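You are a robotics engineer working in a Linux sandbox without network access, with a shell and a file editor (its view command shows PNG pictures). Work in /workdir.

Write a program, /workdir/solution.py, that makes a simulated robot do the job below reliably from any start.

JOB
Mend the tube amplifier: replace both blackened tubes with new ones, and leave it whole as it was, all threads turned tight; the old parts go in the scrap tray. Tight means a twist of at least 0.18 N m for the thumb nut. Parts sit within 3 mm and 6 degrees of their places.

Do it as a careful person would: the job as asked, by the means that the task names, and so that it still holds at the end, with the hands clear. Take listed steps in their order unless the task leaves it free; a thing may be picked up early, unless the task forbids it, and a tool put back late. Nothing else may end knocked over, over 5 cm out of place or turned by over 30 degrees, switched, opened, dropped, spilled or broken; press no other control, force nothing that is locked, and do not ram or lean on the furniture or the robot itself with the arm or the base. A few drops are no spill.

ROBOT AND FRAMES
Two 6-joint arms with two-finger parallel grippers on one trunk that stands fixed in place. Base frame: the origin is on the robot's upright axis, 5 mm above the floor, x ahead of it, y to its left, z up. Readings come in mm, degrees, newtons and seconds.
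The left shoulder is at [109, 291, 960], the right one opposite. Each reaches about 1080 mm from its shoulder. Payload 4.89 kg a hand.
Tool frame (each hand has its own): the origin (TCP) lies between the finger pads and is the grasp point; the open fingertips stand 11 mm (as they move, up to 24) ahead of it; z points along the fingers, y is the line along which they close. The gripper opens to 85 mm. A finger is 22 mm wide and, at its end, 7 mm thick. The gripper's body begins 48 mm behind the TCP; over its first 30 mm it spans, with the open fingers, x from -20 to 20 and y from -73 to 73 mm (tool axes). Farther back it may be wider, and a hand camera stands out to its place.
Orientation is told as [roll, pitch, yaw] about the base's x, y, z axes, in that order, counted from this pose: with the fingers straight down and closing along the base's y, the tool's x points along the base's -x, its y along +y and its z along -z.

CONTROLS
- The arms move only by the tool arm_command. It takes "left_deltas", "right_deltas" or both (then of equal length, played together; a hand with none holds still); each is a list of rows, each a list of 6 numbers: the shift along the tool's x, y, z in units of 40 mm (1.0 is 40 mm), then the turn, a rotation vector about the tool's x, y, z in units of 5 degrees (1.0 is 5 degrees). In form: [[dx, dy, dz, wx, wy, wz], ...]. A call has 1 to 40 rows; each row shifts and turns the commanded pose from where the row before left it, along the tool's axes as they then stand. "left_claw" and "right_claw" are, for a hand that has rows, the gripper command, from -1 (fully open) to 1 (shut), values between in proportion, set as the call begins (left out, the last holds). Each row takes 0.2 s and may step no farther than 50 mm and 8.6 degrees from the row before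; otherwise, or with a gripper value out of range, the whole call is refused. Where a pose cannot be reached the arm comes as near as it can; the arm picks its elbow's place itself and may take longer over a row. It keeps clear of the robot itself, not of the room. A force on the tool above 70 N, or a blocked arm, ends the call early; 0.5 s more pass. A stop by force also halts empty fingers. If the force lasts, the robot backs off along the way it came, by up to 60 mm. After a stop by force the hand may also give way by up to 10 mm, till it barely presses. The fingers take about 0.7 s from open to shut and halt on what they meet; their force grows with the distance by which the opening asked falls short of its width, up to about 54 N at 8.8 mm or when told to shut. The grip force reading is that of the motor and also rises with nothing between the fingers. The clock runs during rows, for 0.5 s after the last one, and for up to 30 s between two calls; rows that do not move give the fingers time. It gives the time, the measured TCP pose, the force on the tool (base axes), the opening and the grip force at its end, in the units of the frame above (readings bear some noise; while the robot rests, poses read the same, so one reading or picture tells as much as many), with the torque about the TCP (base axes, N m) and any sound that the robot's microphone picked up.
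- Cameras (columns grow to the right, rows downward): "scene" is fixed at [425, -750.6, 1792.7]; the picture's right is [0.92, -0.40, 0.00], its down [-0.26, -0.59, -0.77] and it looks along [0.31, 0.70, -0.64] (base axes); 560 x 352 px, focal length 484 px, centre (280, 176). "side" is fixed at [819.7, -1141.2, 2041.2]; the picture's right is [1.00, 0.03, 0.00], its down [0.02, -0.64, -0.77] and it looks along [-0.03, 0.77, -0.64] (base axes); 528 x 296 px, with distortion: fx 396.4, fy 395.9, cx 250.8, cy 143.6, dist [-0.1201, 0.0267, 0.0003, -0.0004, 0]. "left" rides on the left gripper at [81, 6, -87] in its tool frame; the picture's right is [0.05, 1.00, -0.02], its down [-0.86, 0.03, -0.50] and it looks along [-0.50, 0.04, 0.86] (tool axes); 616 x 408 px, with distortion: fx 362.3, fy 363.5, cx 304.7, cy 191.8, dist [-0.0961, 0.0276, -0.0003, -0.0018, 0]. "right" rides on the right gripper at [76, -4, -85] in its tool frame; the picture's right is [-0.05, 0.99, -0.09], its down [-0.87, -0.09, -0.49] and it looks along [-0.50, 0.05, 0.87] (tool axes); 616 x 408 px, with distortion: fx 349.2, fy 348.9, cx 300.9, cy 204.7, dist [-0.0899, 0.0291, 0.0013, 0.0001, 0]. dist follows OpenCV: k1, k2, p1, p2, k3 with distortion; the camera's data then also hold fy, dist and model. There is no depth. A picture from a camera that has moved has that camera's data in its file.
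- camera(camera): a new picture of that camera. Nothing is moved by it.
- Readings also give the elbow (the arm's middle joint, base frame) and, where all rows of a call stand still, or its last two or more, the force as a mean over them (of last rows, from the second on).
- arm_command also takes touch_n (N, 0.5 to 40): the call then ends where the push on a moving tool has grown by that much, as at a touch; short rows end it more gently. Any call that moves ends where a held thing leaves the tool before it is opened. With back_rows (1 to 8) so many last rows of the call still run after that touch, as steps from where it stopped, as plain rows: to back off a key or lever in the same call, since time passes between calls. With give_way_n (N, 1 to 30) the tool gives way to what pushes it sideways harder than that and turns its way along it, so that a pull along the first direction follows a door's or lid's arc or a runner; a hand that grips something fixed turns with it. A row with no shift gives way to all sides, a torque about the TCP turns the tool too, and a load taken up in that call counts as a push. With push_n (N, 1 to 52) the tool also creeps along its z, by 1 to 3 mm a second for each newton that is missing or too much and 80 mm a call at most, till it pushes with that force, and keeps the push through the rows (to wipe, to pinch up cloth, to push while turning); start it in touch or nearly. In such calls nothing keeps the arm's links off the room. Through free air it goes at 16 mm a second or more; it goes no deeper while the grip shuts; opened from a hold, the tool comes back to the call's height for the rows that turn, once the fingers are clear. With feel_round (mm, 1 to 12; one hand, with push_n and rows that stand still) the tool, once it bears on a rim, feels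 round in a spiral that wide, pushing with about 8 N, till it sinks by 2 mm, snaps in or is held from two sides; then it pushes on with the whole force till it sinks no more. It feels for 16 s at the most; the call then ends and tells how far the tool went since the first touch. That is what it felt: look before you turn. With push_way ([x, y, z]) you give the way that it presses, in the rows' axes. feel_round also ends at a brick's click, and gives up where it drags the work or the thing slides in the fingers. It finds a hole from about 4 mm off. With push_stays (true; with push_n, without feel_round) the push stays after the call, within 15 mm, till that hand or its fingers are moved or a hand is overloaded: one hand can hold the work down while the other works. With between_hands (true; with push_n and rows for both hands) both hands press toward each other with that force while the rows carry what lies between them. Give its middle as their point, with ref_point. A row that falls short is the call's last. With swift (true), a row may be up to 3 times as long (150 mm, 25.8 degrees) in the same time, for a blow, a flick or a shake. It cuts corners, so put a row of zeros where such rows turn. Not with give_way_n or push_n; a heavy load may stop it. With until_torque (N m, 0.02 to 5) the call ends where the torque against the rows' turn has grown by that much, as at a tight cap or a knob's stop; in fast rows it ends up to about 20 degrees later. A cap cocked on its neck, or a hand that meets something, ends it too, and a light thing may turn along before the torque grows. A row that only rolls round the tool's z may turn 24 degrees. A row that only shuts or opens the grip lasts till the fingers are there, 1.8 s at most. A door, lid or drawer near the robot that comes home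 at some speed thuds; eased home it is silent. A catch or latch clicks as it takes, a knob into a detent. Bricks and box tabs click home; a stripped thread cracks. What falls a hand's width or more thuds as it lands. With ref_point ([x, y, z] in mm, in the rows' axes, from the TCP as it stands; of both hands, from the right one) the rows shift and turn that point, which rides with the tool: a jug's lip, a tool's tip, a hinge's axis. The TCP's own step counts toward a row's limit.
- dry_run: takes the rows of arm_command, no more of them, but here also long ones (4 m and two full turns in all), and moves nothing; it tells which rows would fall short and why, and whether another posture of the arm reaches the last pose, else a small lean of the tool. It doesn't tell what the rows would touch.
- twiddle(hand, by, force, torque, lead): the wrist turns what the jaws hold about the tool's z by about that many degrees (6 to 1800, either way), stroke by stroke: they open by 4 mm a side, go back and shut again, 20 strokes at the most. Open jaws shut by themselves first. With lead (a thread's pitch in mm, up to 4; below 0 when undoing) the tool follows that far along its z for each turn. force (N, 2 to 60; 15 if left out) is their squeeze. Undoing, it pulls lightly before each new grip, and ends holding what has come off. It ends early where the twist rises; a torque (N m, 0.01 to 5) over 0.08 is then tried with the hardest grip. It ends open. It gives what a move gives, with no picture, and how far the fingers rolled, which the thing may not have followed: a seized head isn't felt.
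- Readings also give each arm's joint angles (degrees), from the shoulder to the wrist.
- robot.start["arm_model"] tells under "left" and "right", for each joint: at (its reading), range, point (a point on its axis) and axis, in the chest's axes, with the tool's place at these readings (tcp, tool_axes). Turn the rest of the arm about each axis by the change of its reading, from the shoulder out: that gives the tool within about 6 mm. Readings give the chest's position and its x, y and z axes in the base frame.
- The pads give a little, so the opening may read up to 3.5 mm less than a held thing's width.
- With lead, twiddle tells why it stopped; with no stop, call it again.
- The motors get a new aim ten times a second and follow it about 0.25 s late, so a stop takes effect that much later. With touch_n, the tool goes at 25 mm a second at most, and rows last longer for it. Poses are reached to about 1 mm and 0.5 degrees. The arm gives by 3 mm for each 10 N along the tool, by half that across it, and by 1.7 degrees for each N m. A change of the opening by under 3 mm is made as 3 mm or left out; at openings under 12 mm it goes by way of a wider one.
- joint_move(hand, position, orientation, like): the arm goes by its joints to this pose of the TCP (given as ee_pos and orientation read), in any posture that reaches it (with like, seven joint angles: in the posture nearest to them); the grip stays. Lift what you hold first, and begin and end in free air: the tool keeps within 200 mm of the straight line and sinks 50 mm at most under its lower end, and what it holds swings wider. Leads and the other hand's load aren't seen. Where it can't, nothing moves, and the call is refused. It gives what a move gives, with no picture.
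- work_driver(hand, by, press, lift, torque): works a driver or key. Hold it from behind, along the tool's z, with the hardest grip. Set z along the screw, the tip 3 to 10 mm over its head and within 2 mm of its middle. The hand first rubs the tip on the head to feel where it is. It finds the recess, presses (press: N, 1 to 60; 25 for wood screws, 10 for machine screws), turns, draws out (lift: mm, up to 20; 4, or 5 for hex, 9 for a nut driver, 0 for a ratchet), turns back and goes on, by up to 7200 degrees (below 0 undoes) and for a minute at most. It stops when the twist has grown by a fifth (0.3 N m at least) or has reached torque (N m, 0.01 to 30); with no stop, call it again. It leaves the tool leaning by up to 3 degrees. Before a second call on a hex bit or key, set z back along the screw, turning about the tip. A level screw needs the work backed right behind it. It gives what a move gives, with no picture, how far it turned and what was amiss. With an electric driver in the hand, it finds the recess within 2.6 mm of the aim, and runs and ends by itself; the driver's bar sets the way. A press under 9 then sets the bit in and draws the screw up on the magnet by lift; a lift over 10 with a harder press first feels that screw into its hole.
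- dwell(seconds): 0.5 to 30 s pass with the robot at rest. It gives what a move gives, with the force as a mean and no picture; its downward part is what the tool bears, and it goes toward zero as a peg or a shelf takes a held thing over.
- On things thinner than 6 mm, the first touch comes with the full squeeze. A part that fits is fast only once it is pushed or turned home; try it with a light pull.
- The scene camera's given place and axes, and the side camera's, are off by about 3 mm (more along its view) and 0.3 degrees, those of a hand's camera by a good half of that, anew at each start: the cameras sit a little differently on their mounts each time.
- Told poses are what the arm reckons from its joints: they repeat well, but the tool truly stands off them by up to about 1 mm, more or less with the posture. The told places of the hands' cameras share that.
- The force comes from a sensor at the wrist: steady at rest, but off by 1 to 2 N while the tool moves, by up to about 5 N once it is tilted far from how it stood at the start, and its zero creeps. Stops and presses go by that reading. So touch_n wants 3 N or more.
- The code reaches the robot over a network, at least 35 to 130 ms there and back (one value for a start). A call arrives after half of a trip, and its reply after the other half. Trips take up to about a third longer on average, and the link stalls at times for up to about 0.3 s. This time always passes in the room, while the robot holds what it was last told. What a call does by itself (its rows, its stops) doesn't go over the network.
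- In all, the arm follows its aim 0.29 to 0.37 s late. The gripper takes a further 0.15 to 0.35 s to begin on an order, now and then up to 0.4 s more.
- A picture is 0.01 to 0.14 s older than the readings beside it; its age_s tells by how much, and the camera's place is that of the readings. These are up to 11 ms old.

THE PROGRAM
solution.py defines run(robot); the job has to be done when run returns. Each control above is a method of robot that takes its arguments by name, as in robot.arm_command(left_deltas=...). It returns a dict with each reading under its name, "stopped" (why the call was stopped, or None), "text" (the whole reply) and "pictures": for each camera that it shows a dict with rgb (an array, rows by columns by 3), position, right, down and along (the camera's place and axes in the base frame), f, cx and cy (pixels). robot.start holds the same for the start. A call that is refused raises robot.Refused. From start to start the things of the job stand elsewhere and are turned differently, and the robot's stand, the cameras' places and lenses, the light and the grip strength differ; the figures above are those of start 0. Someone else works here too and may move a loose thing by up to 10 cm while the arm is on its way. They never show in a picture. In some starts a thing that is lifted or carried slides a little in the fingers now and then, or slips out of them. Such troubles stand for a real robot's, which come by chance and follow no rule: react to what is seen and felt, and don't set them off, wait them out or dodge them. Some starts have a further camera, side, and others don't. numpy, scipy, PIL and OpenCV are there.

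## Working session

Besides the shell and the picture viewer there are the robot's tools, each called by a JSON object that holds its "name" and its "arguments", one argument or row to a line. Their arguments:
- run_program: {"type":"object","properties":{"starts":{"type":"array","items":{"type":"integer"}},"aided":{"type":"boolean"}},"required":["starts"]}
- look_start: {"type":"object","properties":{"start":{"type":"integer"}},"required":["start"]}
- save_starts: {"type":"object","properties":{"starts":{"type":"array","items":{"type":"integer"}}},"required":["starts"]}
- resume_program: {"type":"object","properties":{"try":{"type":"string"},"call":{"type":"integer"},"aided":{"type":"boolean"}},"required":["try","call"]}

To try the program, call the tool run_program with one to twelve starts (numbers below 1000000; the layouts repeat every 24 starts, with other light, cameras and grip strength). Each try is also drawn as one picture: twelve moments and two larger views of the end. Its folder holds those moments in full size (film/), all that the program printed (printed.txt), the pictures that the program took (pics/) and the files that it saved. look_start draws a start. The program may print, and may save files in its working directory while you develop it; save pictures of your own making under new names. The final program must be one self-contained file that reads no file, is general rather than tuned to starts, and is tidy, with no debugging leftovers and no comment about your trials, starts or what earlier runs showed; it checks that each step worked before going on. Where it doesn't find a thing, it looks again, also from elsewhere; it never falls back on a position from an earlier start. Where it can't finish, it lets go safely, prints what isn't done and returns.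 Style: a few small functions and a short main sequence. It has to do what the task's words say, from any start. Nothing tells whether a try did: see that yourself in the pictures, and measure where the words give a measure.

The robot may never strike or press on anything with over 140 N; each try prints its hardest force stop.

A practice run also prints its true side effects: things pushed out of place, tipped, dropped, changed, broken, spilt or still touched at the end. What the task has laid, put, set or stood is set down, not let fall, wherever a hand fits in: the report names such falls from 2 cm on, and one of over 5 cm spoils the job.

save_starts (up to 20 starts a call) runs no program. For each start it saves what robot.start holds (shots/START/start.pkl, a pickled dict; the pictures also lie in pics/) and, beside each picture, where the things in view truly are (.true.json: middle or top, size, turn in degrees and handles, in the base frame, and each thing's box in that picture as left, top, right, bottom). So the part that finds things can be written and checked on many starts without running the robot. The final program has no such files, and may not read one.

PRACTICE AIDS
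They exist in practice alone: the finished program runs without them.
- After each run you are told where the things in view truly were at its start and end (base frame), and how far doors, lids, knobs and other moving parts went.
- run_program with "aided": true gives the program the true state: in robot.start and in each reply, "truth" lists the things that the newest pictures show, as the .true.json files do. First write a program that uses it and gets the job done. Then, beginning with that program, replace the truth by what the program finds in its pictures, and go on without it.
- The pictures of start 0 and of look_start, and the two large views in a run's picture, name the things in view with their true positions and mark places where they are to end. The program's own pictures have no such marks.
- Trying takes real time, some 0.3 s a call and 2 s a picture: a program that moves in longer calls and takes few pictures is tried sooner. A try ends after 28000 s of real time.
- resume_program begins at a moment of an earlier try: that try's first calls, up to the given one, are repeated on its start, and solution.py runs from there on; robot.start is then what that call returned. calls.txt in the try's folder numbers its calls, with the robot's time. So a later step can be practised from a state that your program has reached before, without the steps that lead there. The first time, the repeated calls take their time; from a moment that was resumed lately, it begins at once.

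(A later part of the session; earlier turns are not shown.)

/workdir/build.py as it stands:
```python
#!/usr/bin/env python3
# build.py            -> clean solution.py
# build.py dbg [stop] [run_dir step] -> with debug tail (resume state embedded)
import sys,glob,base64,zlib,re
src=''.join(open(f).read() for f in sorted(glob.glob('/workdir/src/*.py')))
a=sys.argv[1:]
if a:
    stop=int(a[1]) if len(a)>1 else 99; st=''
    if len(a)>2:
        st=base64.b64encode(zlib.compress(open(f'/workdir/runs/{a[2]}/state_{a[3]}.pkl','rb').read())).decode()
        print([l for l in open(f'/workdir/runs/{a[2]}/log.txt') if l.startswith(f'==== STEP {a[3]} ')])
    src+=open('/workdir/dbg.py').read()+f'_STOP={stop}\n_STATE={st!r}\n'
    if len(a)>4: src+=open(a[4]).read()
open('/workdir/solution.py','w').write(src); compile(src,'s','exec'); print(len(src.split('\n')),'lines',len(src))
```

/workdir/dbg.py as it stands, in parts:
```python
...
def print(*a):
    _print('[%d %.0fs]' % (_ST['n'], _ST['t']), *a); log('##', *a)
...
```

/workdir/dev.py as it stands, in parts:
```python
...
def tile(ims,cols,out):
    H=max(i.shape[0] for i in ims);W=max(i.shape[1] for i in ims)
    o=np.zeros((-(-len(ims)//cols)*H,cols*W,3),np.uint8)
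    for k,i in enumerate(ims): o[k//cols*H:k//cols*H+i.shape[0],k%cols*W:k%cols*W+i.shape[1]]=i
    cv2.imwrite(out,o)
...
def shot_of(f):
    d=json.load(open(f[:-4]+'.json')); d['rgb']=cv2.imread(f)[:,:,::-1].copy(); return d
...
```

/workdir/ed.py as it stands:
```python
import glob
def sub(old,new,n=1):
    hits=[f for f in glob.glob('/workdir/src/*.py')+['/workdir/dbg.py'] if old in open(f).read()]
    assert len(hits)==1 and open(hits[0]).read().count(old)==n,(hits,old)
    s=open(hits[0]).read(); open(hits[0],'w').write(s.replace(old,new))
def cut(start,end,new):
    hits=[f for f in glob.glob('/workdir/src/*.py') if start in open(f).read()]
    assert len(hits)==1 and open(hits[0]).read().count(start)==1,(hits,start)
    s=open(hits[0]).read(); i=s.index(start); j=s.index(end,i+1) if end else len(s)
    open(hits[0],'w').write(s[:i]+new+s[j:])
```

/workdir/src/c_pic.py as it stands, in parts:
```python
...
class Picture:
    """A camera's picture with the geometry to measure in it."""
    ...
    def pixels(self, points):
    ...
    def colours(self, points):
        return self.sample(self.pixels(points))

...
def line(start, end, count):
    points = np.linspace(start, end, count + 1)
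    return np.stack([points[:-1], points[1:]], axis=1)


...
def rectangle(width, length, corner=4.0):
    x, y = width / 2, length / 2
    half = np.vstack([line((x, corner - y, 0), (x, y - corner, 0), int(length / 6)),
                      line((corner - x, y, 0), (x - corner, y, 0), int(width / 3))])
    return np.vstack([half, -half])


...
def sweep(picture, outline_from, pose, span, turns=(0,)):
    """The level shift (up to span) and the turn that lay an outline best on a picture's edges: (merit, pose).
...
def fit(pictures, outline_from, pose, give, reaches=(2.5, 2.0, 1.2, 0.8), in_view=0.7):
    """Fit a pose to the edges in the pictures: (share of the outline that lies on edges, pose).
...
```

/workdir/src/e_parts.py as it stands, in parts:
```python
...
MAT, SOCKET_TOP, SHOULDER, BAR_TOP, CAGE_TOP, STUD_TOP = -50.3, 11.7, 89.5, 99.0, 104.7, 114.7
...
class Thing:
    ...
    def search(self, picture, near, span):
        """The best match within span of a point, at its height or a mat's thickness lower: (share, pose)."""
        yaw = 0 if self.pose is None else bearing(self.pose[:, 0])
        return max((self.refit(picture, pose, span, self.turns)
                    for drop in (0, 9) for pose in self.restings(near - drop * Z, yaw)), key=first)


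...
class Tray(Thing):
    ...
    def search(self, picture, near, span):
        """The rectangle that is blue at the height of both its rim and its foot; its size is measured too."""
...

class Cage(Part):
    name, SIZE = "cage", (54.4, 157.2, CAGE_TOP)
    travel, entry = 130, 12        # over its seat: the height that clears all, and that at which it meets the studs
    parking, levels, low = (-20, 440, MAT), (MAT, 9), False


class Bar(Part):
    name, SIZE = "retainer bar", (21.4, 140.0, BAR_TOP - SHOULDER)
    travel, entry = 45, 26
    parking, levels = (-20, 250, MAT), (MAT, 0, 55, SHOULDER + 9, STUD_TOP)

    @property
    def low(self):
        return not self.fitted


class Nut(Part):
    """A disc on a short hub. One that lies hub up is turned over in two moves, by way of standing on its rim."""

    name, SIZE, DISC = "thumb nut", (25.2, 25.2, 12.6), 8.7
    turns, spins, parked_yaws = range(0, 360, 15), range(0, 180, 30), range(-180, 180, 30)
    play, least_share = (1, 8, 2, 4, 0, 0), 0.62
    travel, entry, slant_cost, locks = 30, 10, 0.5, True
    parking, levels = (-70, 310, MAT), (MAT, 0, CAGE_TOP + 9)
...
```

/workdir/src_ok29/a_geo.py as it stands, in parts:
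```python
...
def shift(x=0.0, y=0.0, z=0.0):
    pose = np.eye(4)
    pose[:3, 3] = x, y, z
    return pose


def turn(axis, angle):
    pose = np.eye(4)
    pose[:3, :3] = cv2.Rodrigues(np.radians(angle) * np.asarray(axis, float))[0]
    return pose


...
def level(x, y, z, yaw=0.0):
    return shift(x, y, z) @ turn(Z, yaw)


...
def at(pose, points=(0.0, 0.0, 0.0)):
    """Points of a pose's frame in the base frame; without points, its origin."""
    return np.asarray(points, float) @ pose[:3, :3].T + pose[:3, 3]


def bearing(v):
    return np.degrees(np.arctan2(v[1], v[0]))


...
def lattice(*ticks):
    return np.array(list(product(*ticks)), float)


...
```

```bash
cd /workdir && timeout 500 python t31.py 64 52 58 59 63 66 && diff <(cat src_ok29/*.py) <(cat src/*.py) | grep -c '^[<>]'
```

```text
66 [813 117] y-20 | -7.6 a20 az90 P[-31 -25] [44 10 10] 1s | -7.7 a45 az90 P[-31  25] [44 10 10] 1s
64 [847 154] y-3 | -7.7 a20 az80 P[-33 -27] [ 39 -23 -26] 1s | -8.8 a20 az-70 P[-33  27] [44 10 10] 1s
63 [888 359] y-25 | -8.8 a20 az100 P[-33 -54] [ 40 -22 -24] 1s | -15.7 a20 az-70 P[-58 -25] [ 54  -7 144] 0s
59 [873  80] y-4 | -7.7 a20 az90 P[-30 -25] [ 39 -24 -26] 1s | -7.9 a45 az90 P[-30  25] [44 10 10] 1s
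58 [907 262] y-14 | -7.7 a20 az80 P[-32 -26] [43 10 11] 1s | -10.0 a20 az-70 P[-32   0] [43 10 11] 1s
52 [870 171] y15 | -7.9 a20 az80 P[-33 -27] [ 39 -23 -25] 1s | -8.6 a20 az-70 P[-33  27] [ 39 -23 -25] 1s
79
```

```bash
cd /workdir && ./build.py && ! grep -n "DEBUG\|pickle\|open(" solution.py && rm -rf src_30 && cp -r src src_30
```

```text
1518 lines 72107
```

{"name": "run_program", "arguments": {
  "starts": [96,97,98,100,101,102,105,106,107,108,109,110]
}}

```text
start 96: the program ran to its end; ended at 1357 s after 694 calls; force stops 0; side effects: none; picture: runs/030_start96/film.png
truly, at the start (base frame, mm): tube cage middle [843.0, 258.0, 846.0], turned -73.0 degrees; red-based tube middle [838.0, 67.0, 787.0], turned -53.0 degrees; red-based tube middle [919.0, -27.0, 759.0], turned -84.0 degrees; thumb nut middle [826.0, 316.0, 905.0], turned -73.0 degrees; thumb nut middle [860.0, 200.0, 906.0], turned -165.0 degrees; blackened tube middle [836.0, 283.0, 839.0], turned -73.0 degrees; scrap tray top [743.0, 63.0, 748.0], turned 93.0 degrees
truly, at the end (base frame, mm): tube cage middle [844.0, 258.0, 846.0], turned -74.0 degrees; red-based tube middle [852.0, 233.0, 839.0], turned -131.0 degrees; red-based tube middle [837.0, 283.0, 839.0], turned 131.0 degrees; thumb nut middle [827.0, 316.0, 905.0], turned -5.0 degrees; thumb nut middle [861.0, 201.0, 905.0], turned -102.0 degrees; blackened tube middle [742.0, 98.0, 763.0], turned 97.0 degrees; blackened tube middle [744.0, 40.0, 763.0], turned 102.0 degrees; scrap tray top [744.0, 63.0, 748.0], turned 93.0 degrees
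The amplifier is mended.

start 97: the program ran to its end; ended at 1379 s after 762 calls; force stops 0; side effects: none; picture: runs/030_start97/film.png
truly, at the start (base frame, mm): tube cage middle [771.0, 392.0, 846.0], turned -102.0 degrees; red-based tube middle [892.0, 345.0, 761.0], turned -103.0 degrees; red-based tube middle [879.0, 37.0, 752.0], turned 102.0 degrees; thumb nut middle [784.0, 449.0, 905.0], turned -57.0 degrees; thumb nut middle [758.0, 335.0, 905.0], turned -27.0 degrees; blackened tube middle [776.0, 417.0, 839.0], turned -102.0 degrees; blackened tube middle [765.0, 367.0, 839.0], turned -102.0 degrees; scrap tray top [713.0, 212.0, 750.0], turned -103.0 degrees
truly, at the end (base frame, mm): tube cage middle [773.0, 393.0, 846.0], turned -103.0 degrees; red-based tube middle [767.0, 368.0, 839.0], turned -102.0 degrees; red-based tube middle [778.0, 418.0, 839.0], turned 175.0 degrees; thumb nut middle [786.0, 450.0, 903.0], turned 140.0 degrees; thumb nut middle [760.0, 336.0, 903.0], turned -143.0 degrees; blackened tube middle [709.0, 185.0, 765.0], turned 86.0 degrees; blackened tube middle [722.0, 240.0, 765.0], turned 63.0 degrees; scrap tray top [714.0, 213.0, 750.0], turned -103.0 degrees
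The amplifier is mended.

start 98: the program ran to its end; ended at 1272 s after 671 calls; force stops 0; side effects: none; picture: runs/030_start98/film.png
truly, at the start (base frame, mm): tube cage middle [855.0, 86.0, 844.0], turned -113.0 degrees; red-based tube middle [989.0, -98.0, 752.0], turned -10.0 degrees; red-based tube middle [924.0, -143.0, 760.0], turned 84.0 degrees; thumb nut middle [878.0, 139.0, 901.0], turned -162.0 degrees; thumb nut middle [832.0, 33.0, 901.0], turned -112.0 degrees; blackened tube middle [865.0, 109.0, 837.0], turned -113.0 degrees; blackened tube middle [845.0, 63.0, 837.0], turned -113.0 degrees; scrap tray top [767.0, -170.0, 749.0], turned -126.0 degrees
truly, at the end (base frame, mm): tube cage middle [858.0, 86.0, 844.0], turned -114.0 degrees; red-based tube middle [847.0, 63.0, 837.0], turned 147.0 degrees; red-based tube middle [867.0, 109.0, 837.0], turned 42.0 degrees; thumb nut middle [880.0, 139.0, 901.0], turned -161.0 degrees; thumb nut middle [834.0, 33.0, 901.0], turned -111.0 degrees; blackened tube middle [742.0, -207.0, 764.0], turned -124.0 degrees; blackened tube middle [781.0, -145.0, 764.0], turned 45.0 degrees; scrap tray top [768.0, -169.0, 749.0], turned -127.0 degrees
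The amplifier is mended.

start 100: the program ran to its end; ended at 1335 s after 693 calls; force stops 0; side effects: none; picture: runs/030_start100/film.png
truly, at the start (base frame, mm): tube cage middle [870.0, 170.0, 852.0], turned -75.0 degrees; red-based tube middle [942.0, -53.0, 761.0], turned 174.0 degrees; red-based tube middle [925.0, -148.0, 761.0], turned -166.0 degrees; thumb nut middle [855.0, 230.0, 912.0], turned 122.0 degrees; thumb nut middle [886.0, 110.0, 912.0], turned -75.0 degrees; blackened tube middle [863.0, 196.0, 844.0], turned -75.0 degrees; blackened tube middle [877.0, 144.0, 844.0], turned -75.0 degrees; scrap tray top [773.0, -60.0, 749.0], turned -66.0 degrees; scrap tray middle [773.0, -60.0, 760.0], turned -66.0 degrees
truly, at the end (base frame, mm): tube cage middle [871.0, 169.0, 851.0], turned -76.0 degrees; red-based tube middle [878.0, 144.0, 844.0], turned -60.0 degrees; red-based tube middle [864.0, 196.0, 844.0], turned -97.0 degrees; thumb nut middle [856.0, 230.0, 912.0], turned -151.0 degrees; thumb nut middle [887.0, 110.0, 912.0], turned -27.0 degrees; blackened tube middle [763.0, -35.0, 765.0], turned 118.0 degrees; blackened tube middle [780.0, -78.0, 765.0], turned -57.0 degrees; scrap tray top [773.0, -60.0, 749.0], turned -66.0 degrees
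The amplifier is mended.

start 101: the program ran to its end; ended at 2998 s after 1208 calls; force stops 0; side effects: none; picture: runs/030_start101/film.png
truly, at the start (base frame, mm): tube cage middle [759.0, 245.0, 854.0], turned -89.0 degrees; red-based tube middle [812.0, 127.0, 766.0], turned -157.0 degrees; red-based tube middle [798.0, -65.0, 757.0], turned -177.0 degrees; thumb nut middle [757.0, 306.0, 916.0], turned -143.0 degrees; thumb nut middle [760.0, 184.0, 915.0], turned -22.0 degrees; blackened tube middle [758.0, 272.0, 847.0], turned -89.0 degrees; blackened tube middle [759.0, 219.0, 847.0], turned -89.0 degrees; scrap tray top [692.0, 67.0, 754.0], turned -94.0 degrees; scrap tray middle [692.0, 67.0, 765.0], turned -94.0 degrees
truly, at the end (base frame, mm): tube retainer middle [760.0, 245.0, 897.0], turned -88.0 degrees; tube cage middle [776.0, 707.0, 769.0], turned -12.0 degrees; red-based tube middle [760.0, 219.0, 847.0], turned -55.0 degrees; red-based tube middle [759.0, 272.0, 847.0], turned 96.0 degrees; thumb nut middle [675.0, 557.0, 757.0], turned -156.0 degrees; thumb nut middle [748.0, 539.0, 757.0], turned -65.0 degrees; blackened tube middle [694.0, 85.0, 769.0], turned -89.0 degrees; blackened tube middle [692.0, 45.0, 769.0], turned -84.0 degrees; scrap tray top [692.0, 67.0, 754.0], turned -94.0 degrees
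Trying anew, as neither hand can get at the new tube
Trying anew, as neither hand can get at the new tube
Trying anew, as neither hand can get at the new tube
Trying anew, as neither hand can get at the new tube
Trying anew, as neither hand can get at the new tube
Trying anew, as neither hand can get at the new tube
Trying anew, as stopped in row 6 (left hand): the held thing left the tool; the commanded pose is now the measured one
Trying anew, as the cage is not found
Trying anew, as the cage is not found
Trying anew, as the cage is not found
Trying anew, as the cage is not found
Trying anew, as the cage is not found
Trying anew, as the cage is not found
Trying anew, as the cage is not found
Trying anew, as the cage is not found
Trying anew, as the cage is not found
Trying anew, as the cage is not found
Trying anew, as the cage is not found
Giving up, as the cage cannot be brought to its place. Not done: mount the cage, mount the thumb nut, mount the thumb nut.

start 102: the program ran to its end; ended at 1470 s after 774 calls; force stops 0; side effects: none; picture: runs/030_start102/film.png
truly, at the start (base frame, mm): tube cage middle [706.0, 427.0, 851.0], turned -79.0 degrees; red-based tube middle [864.0, 294.0, 762.0], turned -4.0 degrees; red-based tube middle [831.0, 120.0, 760.0], turned -94.0 degrees; thumb nut middle [695.0, 486.0, 910.0], turned 131.0 degrees; thumb nut middle [717.0, 368.0, 911.0], turned 47.0 degrees; blackened tube middle [701.0, 452.0, 844.0], turned -79.0 degrees; blackened tube middle [711.0, 401.0, 844.0], turned -79.0 degrees; scrap tray top [674.0, 207.0, 753.0], turned 52.0 degrees
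truly, at the end (base frame, mm): tube cage middle [711.0, 425.0, 851.0], turned -78.0 degrees; red-based tube middle [705.0, 451.0, 844.0], turned 102.0 degrees; red-based tube middle [716.0, 401.0, 844.0], turned -117.0 degrees; thumb nut middle [697.0, 484.0, 910.0], turned -39.0 degrees; thumb nut middle [723.0, 368.0, 910.0], turned -97.0 degrees; blackened tube middle [663.0, 192.0, 768.0], turned -125.0 degrees; blackened tube middle [691.0, 227.0, 768.0], turned 46.0 degrees; scrap tray top [674.0, 208.0, 753.0], turned 52.0 degrees; amplifier chassis middle [696.0, 462.0, 832.0], turned -78.0 degrees
The amplifier is mended.

start 105: the program ran to its end; ended at 1448 s after 713 calls; force stops 0; side effects: none; picture: runs/030_start105/film.png
truly, at the start (base frame, mm): tube cage middle [768.0, 252.0, 845.0], turned -88.0 degrees; red-based tube middle [889.0, 47.0, 756.0], turned 4.0 degrees; red-based tube middle [804.0, -36.0, 755.0], turned -160.0 degrees; thumb nut middle [766.0, 312.0, 905.0], turned -110.0 degrees; thumb nut middle [771.0, 191.0, 904.0], turned -88.0 degrees; blackened tube middle [767.0, 278.0, 837.0], turned -88.0 degrees; blackened tube middle [769.0, 225.0, 837.0], turned -88.0 degrees; scrap tray top [711.0, 26.0, 745.0], turned 162.0 degrees; scrap tray middle [711.0, 26.0, 756.0], turned 162.0 degrees
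truly, at the end (base frame, mm): tube cage middle [770.0, 252.0, 845.0], turned -88.0 degrees; red-based tube middle [768.0, 279.0, 837.0], turned 85.0 degrees; red-based tube middle [770.0, 226.0, 837.0], turned -98.0 degrees; thumb nut middle [767.0, 313.0, 904.0], turned -95.0 degrees; thumb nut middle [772.0, 192.0, 904.0], turned -122.0 degrees; blackened tube middle [732.0, 20.0, 760.0], turned -17.0 degrees; blackened tube middle [682.0, 36.0, 760.0], turned 159.0 degrees; scrap tray top [712.0, 26.0, 745.0], turned 161.0 degrees
Trying anew, as the fingers have missed the blackened tube
The amplifier is mended.

start 106: the program ran to its end; ended at 1212 s after 635 calls; force stops 0; side effects: none; picture: runs/030_start106/film.png
truly, at the start (base frame, mm): tube cage middle [908.0, 263.0, 858.0], turned -103.0 degrees; red-based tube middle [946.0, 69.0, 770.0], turned 58.0 degrees; red-based tube middle [778.0, -123.0, 761.0], turned -127.0 degrees; thumb nut middle [922.0, 321.0, 918.0], turned -43.0 degrees; thumb nut middle [894.0, 204.0, 917.0], turned 2.0 degrees; blackened tube middle [914.0, 288.0, 850.0], turned -103.0 degrees; blackened tube middle [902.0, 237.0, 850.0], turned -103.0 degrees; scrap tray top [762.0, 88.0, 759.0], turned 167.0 degrees; teal band t-shirt middle [712.0, -318.0, 777.0], its own corners (two of the hem, then the upper outer ends) [[634.0, -303.0, 747.0], [706.0, -312.0, 747.0], [735.0, -425.0, 747.0], [677.0, -230.0, 747.0]], the middle of its top edge [787.0, -360.0, 751.0], 20% lying open
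truly, at the end (base frame, mm): tube retainer middle [908.0, 263.0, 900.0], turned -104.0 degrees; tube cage middle [908.0, 262.0, 858.0], turned -104.0 degrees; red-based tube middle [914.0, 288.0, 850.0], turned -137.0 degrees; red-based tube middle [902.0, 237.0, 850.0], turned -132.0 degrees; thumb nut middle [922.0, 322.0, 917.0], turned 46.0 degrees; thumb nut middle [894.0, 204.0, 917.0], turned -27.0 degrees; blackened tube middle [792.0, 79.0, 774.0], turned 170.0 degrees; blackened tube middle [737.0, 90.0, 774.0], turned 177.0 degrees; scrap tray top [762.0, 88.0, 759.0], turned 167.0 degrees
Trying anew, as the fingers have missed the thumb nut
The amplifier is mended.

start 107: the program ran to its end; ended at 1265 s after 673 calls; force stops 0; side effects: none; picture: runs/030_start107/film.png
truly, at the start (base frame, mm): tube cage middle [873.0, 80.0, 846.0], turned -94.0 degrees; red-based tube middle [838.0, -93.0, 789.0], turned -13.0 degrees; red-based tube middle [842.0, -218.0, 754.0], turned 174.0 degrees; thumb nut middle [877.0, 138.0, 903.0], turned 77.0 degrees; thumb nut middle [870.0, 23.0, 903.0], turned 143.0 degrees; blackened tube middle [875.0, 105.0, 839.0], turned -94.0 degrees; blackened tube middle [872.0, 55.0, 839.0], turned -94.0 degrees; scrap tray top [751.0, -98.0, 752.0], turned 80.0 degrees
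truly, at the end (base frame, mm): tube retainer middle [872.0, 81.0, 886.0], turned -94.0 degrees; tube cage middle [873.0, 80.0, 846.0], turned -94.0 degrees; red-based tube middle [870.0, 56.0, 839.0], turned -102.0 degrees; red-based tube middle [874.0, 106.0, 839.0], turned -156.0 degrees; thumb nut middle [876.0, 138.0, 902.0], turned -6.0 degrees; thumb nut middle [868.0, 24.0, 902.0], turned 2.0 degrees; blackened tube middle [753.0, -79.0, 766.0], turned 77.0 degrees; blackened tube middle [746.0, -116.0, 766.0], turned -87.0 degrees; scrap tray top [750.0, -97.0, 752.0], turned 80.0 degrees
The amplifier is mended.

start 108: the program ran to its end; ended at 1192 s after 633 calls; force stops 0; side effects: none; picture: runs/030_start108/film.png
truly, at the start (base frame, mm): tube cage middle [764.0, 325.0, 854.0], turned -89.0 degrees; red-based tube middle [890.0, 145.0, 764.0], turned -113.0 degrees; red-based tube middle [865.0, 46.0, 765.0], turned 95.0 degrees; thumb nut middle [763.0, 386.0, 914.0], turned 17.0 degrees; thumb nut middle [765.0, 264.0, 914.0], turned -89.0 degrees; blackened tube middle [764.0, 351.0, 846.0], turned -89.0 degrees; blackened tube middle [764.0, 298.0, 846.0], turned -89.0 degrees; scrap tray top [696.0, 122.0, 754.0], turned 68.0 degrees
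truly, at the end (base frame, mm): tube cage middle [765.0, 324.0, 854.0], turned -90.0 degrees; red-based tube middle [764.0, 351.0, 846.0], turned -158.0 degrees; red-based tube middle [765.0, 298.0, 846.0], turned -85.0 degrees; thumb nut middle [764.0, 386.0, 914.0], turned -83.0 degrees; thumb nut middle [765.0, 264.0, 914.0], turned 178.0 degrees; blackened tube middle [694.0, 100.0, 769.0], turned -116.0 degrees; blackened tube middle [707.0, 144.0, 769.0], turned 59.0 degrees; scrap tray top [697.0, 122.0, 754.0], turned 68.0 degrees
The amplifier is mended.

start 109: the program ran to its end; ended at 1620 s after 854 calls; force stops 0; side effects: none; picture: runs/030_start109/film.png
truly, at the start (base frame, mm): tube cage middle [887.0, 158.0, 840.0], turned -93.0 degrees; red-based tube middle [832.0, 33.0, 756.0], turned -167.0 degrees; red-based tube middle [949.0, -63.0, 756.0], turned 124.0 degrees; thumb nut middle [890.0, 215.0, 896.0], turned 72.0 degrees; thumb nut middle [884.0, 100.0, 896.0], turned -93.0 degrees; blackened tube middle [888.0, 183.0, 832.0], turned -93.0 degrees; blackened tube middle [886.0, 133.0, 832.0], turned -93.0 degrees; scrap tray top [796.0, -72.0, 745.0], turned -170.0 degrees; amplifier chassis middle [883.0, 195.0, 821.0], turned -93.0 degrees; repair board middle [853.0, 212.0, 743.0], turned -95.0 degrees
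truly, at the end (base frame, mm): tube retainer middle [887.0, 157.0, 880.0], turned -93.0 degrees; tube cage middle [887.0, 156.0, 840.0], turned -94.0 degrees; red-based tube middle [888.0, 182.0, 832.0], turned -156.0 degrees; red-based tube middle [886.0, 132.0, 832.0], turned -84.0 degrees; thumb nut middle [890.0, 215.0, 896.0], turned 1.0 degrees; thumb nut middle [884.0, 100.0, 896.0], turned 173.0 degrees; blackened tube middle [777.0, -54.0, 760.0], turned 98.0 degrees; blackened tube middle [838.0, -58.0, 760.0], turned -170.0 degrees; scrap tray top [796.0, -72.0, 745.0], turned -170.0 degrees
Trying anew, as the fingers have missed the blackened tube
Trying anew, as the fingers have missed the blackened tube
The amplifier is mended.

start 110: the program ran to its end; ended at 1359 s after 699 calls; force stops 0; side effects: none; picture: runs/030_start110/film.png
truly, at the start (base frame, mm): tube cage middle [828.0, 338.0, 860.0], turned -105.0 degrees; red-based tube middle [1070.0, 330.0, 762.0], turned 4.0 degrees; red-based tube middle [865.0, 69.0, 771.0], turned 8.0 degrees; thumb nut middle [844.0, 397.0, 920.0], turned -28.0 degrees; thumb nut middle [812.0, 279.0, 920.0], turned -144.0 degrees; blackened tube middle [835.0, 363.0, 852.0], turned -105.0 degrees; blackened tube middle [821.0, 312.0, 852.0], turned -105.0 degrees; scrap tray top [743.0, 180.0, 759.0], turned -104.0 degrees
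truly, at the end (base frame, mm): tube retainer middle [829.0, 336.0, 903.0], turned -105.0 degrees; tube cage middle [829.0, 336.0, 860.0], turned -106.0 degrees; red-based tube middle [822.0, 312.0, 852.0], turned 121.0 degrees; red-based tube middle [836.0, 363.0, 852.0], turned 45.0 degrees; thumb nut middle [845.0, 396.0, 919.0], turned -65.0 degrees; thumb nut middle [813.0, 278.0, 919.0], turned 175.0 degrees; blackened tube middle [752.0, 205.0, 774.0], turned 86.0 degrees; blackened tube middle [738.0, 155.0, 775.0], turned 67.0 degrees; scrap tray top [744.0, 180.0, 759.0], turned -104.0 degrees
Trying anew, as there is no clear way for the left hand
Trying anew, as the fingers have missed the thumb nut
The amplifier is mended.
```

View /workdir/runs/030_start101/film.png

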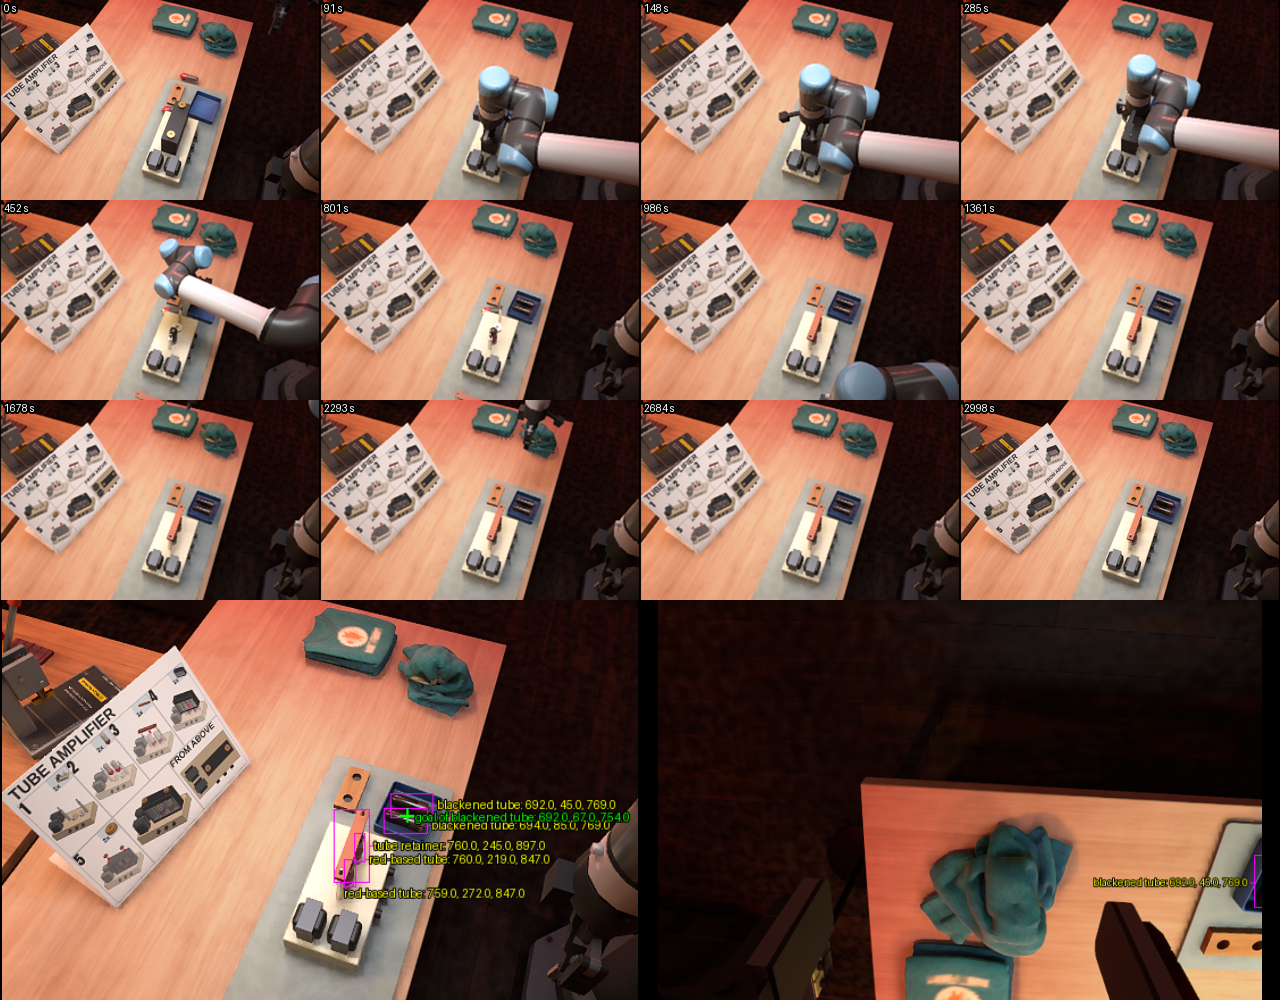

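```bash
cd /workdir; ls runs/030_start101/pics/*.png | wc -l; ls runs/030_start101/pics/*.png | sed -n '1,3p;100,103p'; head -3 runs/030_start101/calls.txt; ls runs/030_start101 runs/030_start101/film
```

```text
398
runs/030_start101/pics/000_left.png
runs/030_start101/pics/000_right.png
runs/030_start101/pics/000_scene.png
runs/030_start101/pics/1205_left.png
runs/030_start101/pics/1210_left.png
runs/030_start101/pics/1212_left.png
runs/030_start101/pics/1214_left.png
1 7.3 s arm_command
2 10.7 s arm_command
3 10.8 s camera
runs/030_start101:
calls.txt
film
film.png
pics
printed.txt
solution.py

runs/030_start101/film:
00_0s.png
01_91s.png
02_148s.png
03_285s.png
04_452s.png
05_801s.png
06_986s.png
07_1361s.png
08_1678s.png
09_2293s.png
10_2684s.png
11_2998s.png
```

```bash
cd /workdir && awk '$2>940 && $2<1060' runs/030_start101/calls.txt | tr '\n' ';' | sed 's/ s arm_command//g'; echo; ls runs/030_start101/pics/*.png | xargs -n1 basename | sort -n | sed -n 85,125p | tr '\n' ' '; grep -c camera <(awk '$2<940' runs/030_start101/calls.txt); cat mont.py
```

```text
395 941.6;396 941.6 s camera;397 946.9;398 947.0 s camera;399 948.6;400 951.5;401 952.7;402 953.9;403 955.1;404 956.5;405 958.3;406 960.1;407 961.2;408 962.8;409 964.2;410 966.0;411 966.1 s camera;412 970.9;413 971.0 s camera;414 977.9;415 978.0 s camera;416 982.8;417 982.9 s camera;418 985.5;419 985.8 s camera;420 990.6;421 990.7 s camera;422 995.0;423 999.4;424 999.5 s camera;425 1004.4;426 1008.4;427 1008.5 s camera;428 1011.5;429 1011.5 s camera;430 1015.5;431 1019.7;432 1019.8 s camera;433 1024.6;434 1026.8;435 1026.9 s camera;436 1032.0;437 1032.0 s camera;438 1034.7;439 1034.8 s camera;440 1039.4;441 1039.5 s camera;442 1043.5;443 1048.3;444 1048.4 s camera;445 1053.9;446 1057.9;447 1058.0 s camera;
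470_left.png 473_left.png 475_left.png 478_right.png 481_left.png 483_left.png 486_right.png 489_left.png 491_left.png 493_left.png 496_left.png 499_right.png 502_left.png 504_left.png 507_right.png 510_left.png 512_left.png 514_left.png 516_left.png 520_right.png 523_left.png 525_left.png 528_right.png 531_left.png 536_left.png 538_left.png 540_left.png 542_left.png 545_left.png 547_left.png 549_left.png 551_left.png 554_right.png 557_left.png 559_left.png 562_right.png 565_left.png 567_left.png 569_left.png 572_left.png 575_right.png 75
import sys,cv2,numpy as np
# mont.py out cols scale files...
out,cols,sc=sys.argv[1],int(sys.argv[2]),float(sys.argv[3])
ims=[]
for f in sys.argv[4:]:
    crop=None
    if ':' in f: f,crop=f.split(':'); crop=list(map(int,crop.split(',')))
    i=cv2.imread(f)
    if crop: i=i[crop[1]:crop[3],crop[0]:crop[2]]
    i=cv2.resize(i,None,fx=sc,fy=sc,interpolation=cv2.INTER_CUBIC if sc>1 else cv2.INTER_AREA)
    cv2.putText(i,f.replace('runs/','')[-34:],(3,12),0,0.4,(0,255,0),1)
    ims.append(i)
H=max(i.shape[0] for i in ims);W=max(i.shape[1] for i in ims)
rows=-(-len(ims)//cols)
o=np.zeros((rows*H,cols*W,3),np.uint8)
for k,i in enumerate(ims): o[k//cols*H:k//cols*H+i.shape[0],k%cols*W:k%cols*W+i.shape[1]]=i
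cv2.imwrite(out,o)
```

```bash
cd /workdir && F=$(ls runs/030_start101/pics/*.png | xargs -n1 basename | sort -n | sed -n '62,63p;70,73p' | sed 's#^#runs/030_start101/pics/#'); echo $F; ls runs/030_start101/pics/*.png | xargs -n1 basename | sort -n | sed -n 45,86p | tr '\n' ' '; ls runs/030_start101/pics/*.png | wc -l; grep -c camera runs/030_start101/calls.txt
```

```text
runs/030_start101/pics/368_left.png runs/030_start101/pics/371_left.png runs/030_start101/pics/392_left.png runs/030_start101/pics/395_right.png runs/030_start101/pics/399_left.png runs/030_start101/pics/407_left.png
294_left.png 296_left.png 298_left.png 301_left.png 310_left.png 330_left.png 332_left.png 338_left.png 340_left.png 345_left.png 347_left.png 349_left.png 355_left.png 357_left.png 359_left.png 364_left.png 366_left.png 368_left.png 371_left.png 376_left.png 378_left.png 380_left.png 382_left.png 388_left.png 390_left.png 392_left.png 395_right.png 399_left.png 407_left.png 424_left.png 426_left.png 428_left.png 437_left.png 445_left.png 447_left.png 449_left.png 451_left.png 464_left.png 466_left.png 468_left.png 470_left.png 473_left.png 398
394
```

```bash
cd /workdir && P=runs/030_start101/pics; python mont.py v/a.png 3 0.7 $P/451_left.png $P/464_left.png $P/466_left.png $P/468_left.png $P/376_left.png $P/399_left.png
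```

```text
(no output)
```

View /workdir/v/a.png

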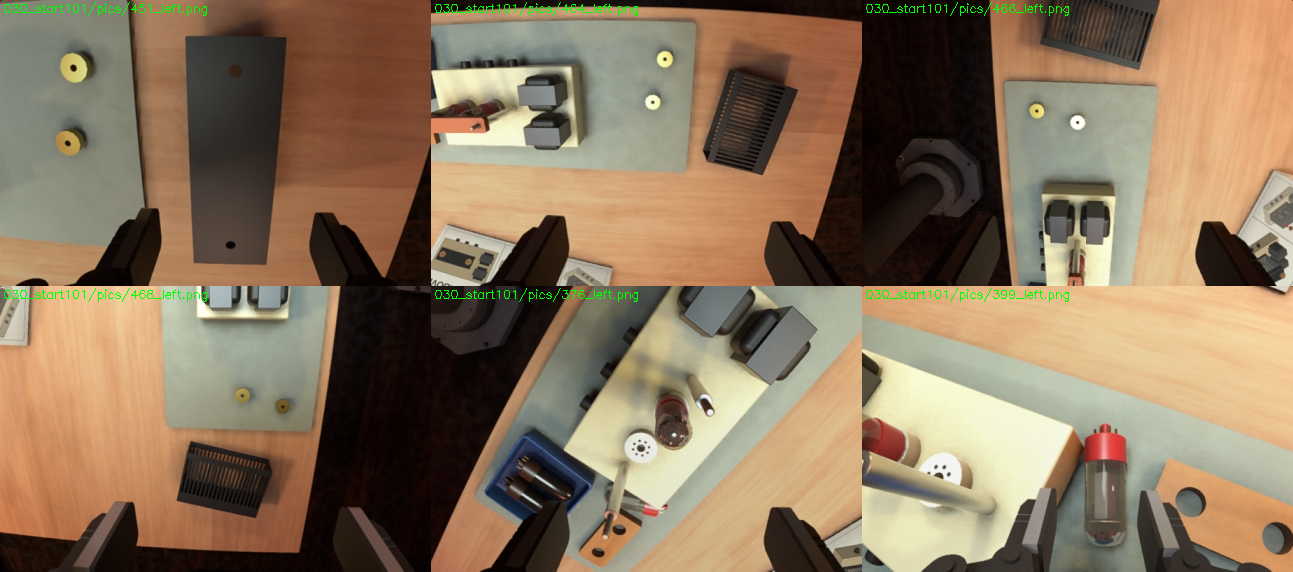

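```bash
cd /workdir; P=runs/030_start101/pics; python mont.py v/a.png 3 2 $P/464_left.png:360,70,560,270 $P/468_left.png:220,170,420,370 $P/470_left.png:200,60,500,260; cat $P/464_left.json | head -c 600
```

```text
{"position": [654.1, 546.2, 1236.7], "right": [-0.0278, 0.9988, -0.0389], "down": [0.934, 0.0398, 0.3549], "along": [0.3561, -0.0264, -0.9341], "f": 391.7, "cx": 311.8, "cy": 210.0, "fy": 391.2, "dist": [-0.1214, 0.0204, -0.0003, -0.0008, 0], "model": "radial", "age_s": 0.038}
```

View /workdir/v/a.png

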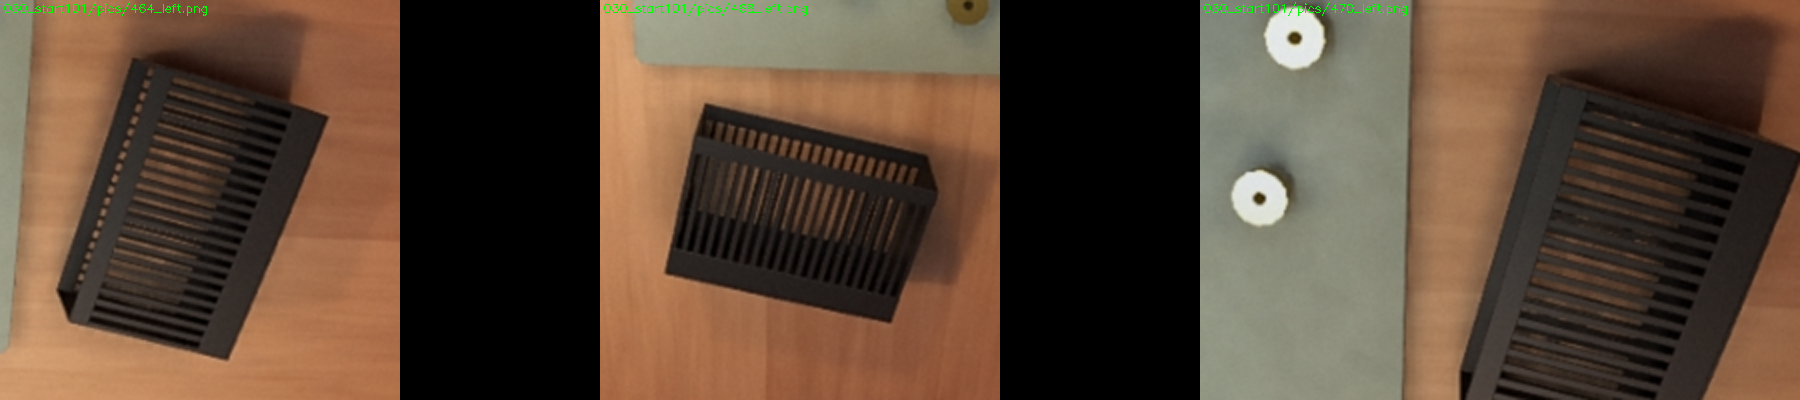

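```bash
cd /workdir && cat > t41.py <<'E'
from dev import *
P='runs/030_start101/pics/'
def hand101():
    sh=shot_of(P+'000_left.png'); return sh
def pic(n): return Picture(shot_of(P+f'{n}_left.png'))
if __name__=='__main__':
    s=122/120.4
    ps=[pic(n) for n in (464,468,470)]
    o=lambda eye: rectangle(CAGE_TOP,157.2)*s
    pose=level(776,707,797,-102)
    pose=sweep(ps[1],o,pose,15,range(-6,7))[1]
    sh,pose=fit(ps,o,pose,(4,4,4,0,0,3)); print(sh,at(pose),bearing(pose[:,0]))
    ims=[]
    for p in ps:
        q=fit([p],o,pose,(4,4,0,0,0,3))[1]
        g=lattice(np.arange(-60,60,.25),np.arange(-90,90,.25),[0]).reshape(480,720,3)
        im=np.clip(np.nan_to_num(p.colours(at(q,g*s)))*2,0,255).astype(np.uint8)[:,:,::-1].copy()
        for y in range(-80,81,10): cv2.line(im,(360+4*y,470),(360+4*y,480 if y else 440),(0,255,0))
        for x in range(-50,51,10): cv2.line(im,(0,240+4*x),(12 if x else 30,240+4*x),(0,255,0))
        ims.append(im)
        v=p.colours(at(q,lattice(np.arange(-25,-15,1.),np.arange(-70,70,.25),[0]).reshape(10,-1,3)*s)).mean((0,2)); y=np.arange(-70,70,.25); ok=np.isfinite(v); v=v[ok]-v[ok].mean(); y=y[ok]
        T=max(np.arange(6,11,.01),key=lambda T:abs((v*np.exp(2j*np.pi*y/T)).sum())); print(T,np.angle((v*np.exp(2j*np.pi*y/T)).sum())/2/np.pi*T)
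    tile(ims[1:],2,'v/a.png')
E
python t41.py
```

```text
0.8194674242507409 [778.9  704.31 795.19] -102.13293698648813
7.699999999999964 0.36060040049641795
7.669999999999964 -0.021913173202431902
7.7099999999999635 -0.3060812182945782
```

View /workdir/v/a.png

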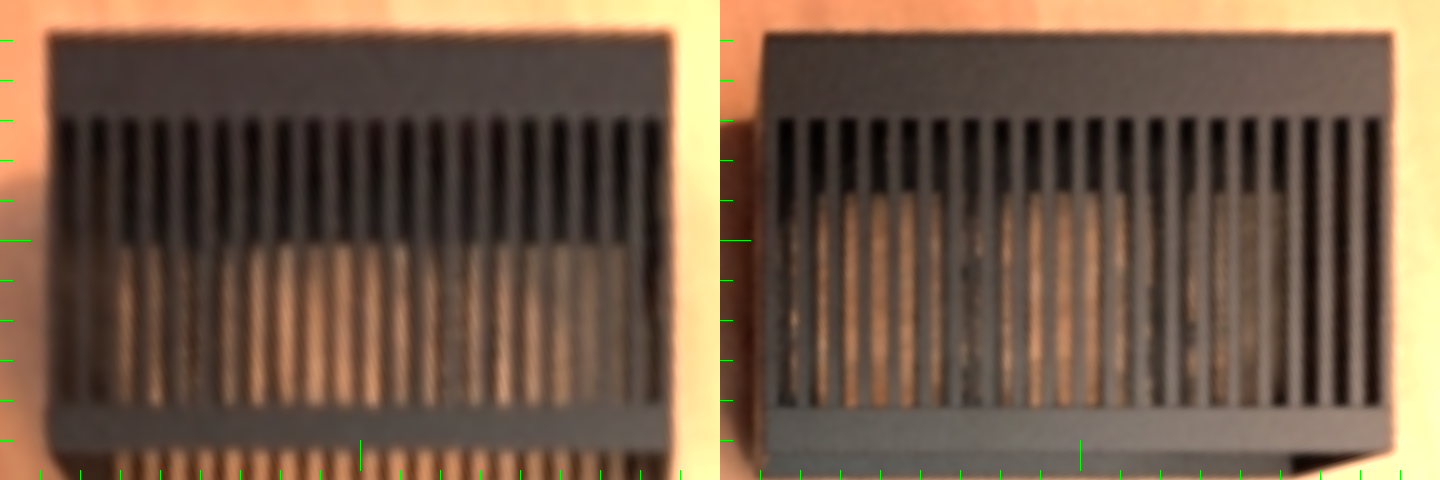

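```bash
cd /workdir && python - <<'E'
from ed import *
cut("class Cage(Part):","class Bar(Part):",'''class Cage(Part):
    """If it has fallen on its side, its x points up; the slats come nearer to its open end than to its top."""

    name, SIZE, turns = "cage", (54.4, 157.2, CAGE_TOP), range(0, 360, 2)
    travel, entry = 130, 12        # over its seat: the height that clears all, and that at which it meets the studs
    parking, levels, low = (-20, 440, MAT), (MAT, 9), False

    def edges(self, eye):
        if eye[2] > eye[0]:
            return super().edges(eye)
        slats = [line((34, y, 0), (40, y, 0), 2) for y in 3.85 * np.arange(-17.5, 18)]
        side = shift(self.SIZE[0] / 2, 0, -CAGE_TOP / 2) @ turn(Y, 90)
        return at(side, np.vstack([rectangle(CAGE_TOP, self.SIZE[1]), *slats]))

    def restings(self, point, yaw):
        return [*super().restings(point, yaw), level(*point + self.size[0] / 2 * Z, yaw) @ turn(Y, -90)]

    def refit(self, picture, pose, span, turns=(0,), give=None):
        rough = sweep(picture, self.outline, pose, span, turns)[1]
        return super().refit(picture, rough, span / 8, (-1, 0, 1), give)


''')
E
cat > t42.py <<'E'
from t41 import *
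import time
s=122/120.4; c=Cage(s,level(775,680,848,80))
for n in (464,466,468,470,489,491,493,510,512,514,473,475):
    p=pic(n); t=time.time()
    u=p.pixels(np.array([779,704,795.]))
    for near,span in (((775,680,751),140),((690,620,751),260)):
        sh,q=c.search(p,np.array(near,float),span)
        print(n,u.round(),span,'%.2f'%sh,at(q,[0,0,-53]).round(),q[:3,2],'%.0fs'%(time.time()-t),flush=True)
E
timeout 550 python t42.py
```

```text
464 [457. 181.] 140 0.91 [777. 703. 772.] [0.2  0.98 0.  ] 2s
464 [457. 181.] 260 0.90 [778. 704. 770.] [0.21 0.98 0.01] 5s
466 [341.  32.] 140 0.87 [775. 705. 768.] [0.21 0.98 0.01] 2s
466 [341.  32.] 260 0.52 [764. 669. 777.] [ 0.   -1.    0.01] 5s
468 [319. 286.] 140 0.95 [775. 683. 769.] [-0.22 -0.98 -0.02] 2s
468 [319. 286.] 260 0.95 [775. 683. 769.] [-0.22 -0.98 -0.02] 4s
470 [411. 208.] 140 0.84 [778. 704. 768.] [0.21 0.98 0.01] 2s
470 [411. 208.] 260 0.80 [776. 703. 772.] [ 0.21  0.98 -0.03] 5s
489 [677. 370.] 140 0.25 [673. 524. 802.] [-0.01  0.01  1.  ] 2s
489 [677. 370.] 260 0.28 [687. 398. 803.] [-0.01  0.01  1.  ] 4s
491 [282. 168.] 140 0.98 [775. 705. 768.] [ 0.21  0.98 -0.  ] 3s
491 [282. 168.] 260 0.98 [775. 705. 768.] [ 0.21  0.98 -0.  ] 5s
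493 [445.  73.] 140 0.94 [775. 705. 770.] [0.21 0.98 0.01] 3s
493 [445.  73.] 260 0.94 [775. 705. 770.] [0.21 0.98 0.01] 5s
510 [ 595. -354.] 140 0.24 [676. 471. 779.] [-0.02  1.   -0.01] 3s
510 [ 595. -354.] 260 0.45 [768. 342. 779.] [-0.02  1.    0.01] 5s
512 [368. 315.] 140 0.91 [775. 682. 770.] [-0.21 -0.98 -0.02] 3s
512 [368. 315.] 260 0.90 [780. 705. 770.] [0.21 0.98 0.01] 6s
514 [241. 373.] 140 0.70 [775. 670. 780.] [0.22 0.98 0.02] 3s
514 [241. 373.] 260 0.70 [775. 670. 780.] [0.21 0.98 0.02] 6s
473 [477. 328.] 140 0.85 [778. 704. 769.] [0.21 0.98 0.01] 3s
473 [477. 328.] 260 0.85 [778. 704. 769.] [0.21 0.98 0.01] 6s
475 [901. 357.] 140 0.00 [860. 525. 804.] [0. 0. 1.] 1s
475 [901. 357.] 260 0.24 [726. 330. 803.] [-0.  0.  1.] 4s
```

```bash
cd /workdir && python - <<'E'
from ed import *
sub('''        slats = [line((34, y, 0), (40, y, 0), 2) for y in 3.85 * np.arange(-17.5, 18)]
        side = shift(self.SIZE[0] / 2, 0, -CAGE_TOP / 2) @ turn(Y, 90)
        return at(side, np.vstack([rectangle(CAGE_TOP, self.SIZE[1]), *slats]))
''','''        slot = rectangle(72, 3.85, 0)[[0, 1, -2, -1]]
        slot = np.vstack([slot, -slot, *(line((x, -1, 0), (x, 1, 0), 1) for x in (-36, 36))])
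        side = shift(self.SIZE[0] / 2, 0, -CAGE_TOP / 2) @ turn(Y, 90)
        return at(side, np.vstack([rectangle(CAGE_TOP, self.SIZE[1]), *slots]))
''')
cut("        slot = rectangle(72, 3.85, 0)","    def restings(self, point, yaw):\n        return [*super()",'''        x, y = self.SIZE[0] / 2, self.SIZE[1] / 2
        border = [line((x, 4 - y, z), (x, y - 4, z), 40) for z in (0, -CAGE_TOP)]
        border += [line((x, end, -4), (x, end, 4 - CAGE_TOP), 20) for end in (-y, y)]
        slot = np.array([[(x, -1, z), (x, 1, z)] for z in (-22, -94)] + [[(x, 1.9, z), (x, 1.9, z - 4)] for z in (-24, -88)])
        return np.vstack(border + [slot + 7.7 * k * Y for k in np.arange(-9.5, 10)])

''')
E
timeout 550 python t42.py
```

```text
464 [457. 181.] 140 0.91 [778. 704. 770.] [0.21 0.98 0.  ] 2s
464 [457. 181.] 260 0.92 [778. 704. 770.] [0.21 0.98 0.01] 5s
466 [341.  32.] 140 0.87 [776. 705. 769.] [0.21 0.98 0.01] 3s
466 [341.  32.] 260 0.88 [776. 705. 769.] [0.21 0.98 0.01] 5s
468 [319. 286.] 140 0.91 [780. 704. 771.] [0.22 0.98 0.  ] 2s
468 [319. 286.] 260 0.91 [780. 704. 771.] [0.22 0.98 0.  ] 5s
470 [411. 208.] 140 0.86 [778. 704. 769.] [0.21 0.98 0.  ] 3s
470 [411. 208.] 260 0.86 [778. 704. 769.] [0.21 0.98 0.  ] 6s
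489 [677. 370.] 140 0.29 [676. 527. 804.] [-0.  0.  1.] 2s
489 [677. 370.] 260 0.25 [674. 397. 804.] [-0. -0.  1.] 5s
491 [282. 168.] 140 0.82 [775. 705. 768.] [ 0.21  0.98 -0.01] 3s
491 [282. 168.] 260 0.82 [775. 705. 768.] [ 0.21  0.98 -0.01] 6s
493 [445.  73.] 140 0.97 [775. 705. 771.] [ 0.21  0.98 -0.  ] 3s
493 [445.  73.] 260 0.97 [775. 705. 771.] [ 0.21  0.98 -0.  ] 6s
510 [ 595. -354.] 140 0.20 [693. 471. 779.] [-0.04  1.   -0.  ] 3s
510 [ 595. -354.] 260 0.33 [709. 355. 797.] [-0.01  0.01  1.  ] 6s
512 [368. 315.] 140 0.89 [780. 705. 770.] [0.21 0.98 0.  ] 3s
512 [368. 315.] 260 0.89 [780. 704. 771.] [0.22 0.98 0.  ] 5s
514 [241. 373.] 140 0.63 [780. 704. 770.] [0.21 0.98 0.  ] 3s
514 [241. 373.] 260 0.33 [769. 675. 771.] [-0.12  0.99 -0.  ] 5s
473 [477. 328.] 140 0.72 [778. 704. 769.] [0.21 0.98 0.01] 3s
473 [477. 328.] 260 0.72 [778. 704. 769.] [0.21 0.98 0.01] 5s
475 [901. 357.] 140 0.00 [848. 523. 804.] [0. 0. 1.] 1s
475 [901. 357.] 260 0.18 [725. 329. 804.] [0.02 0.01 1.  ] 4s
```

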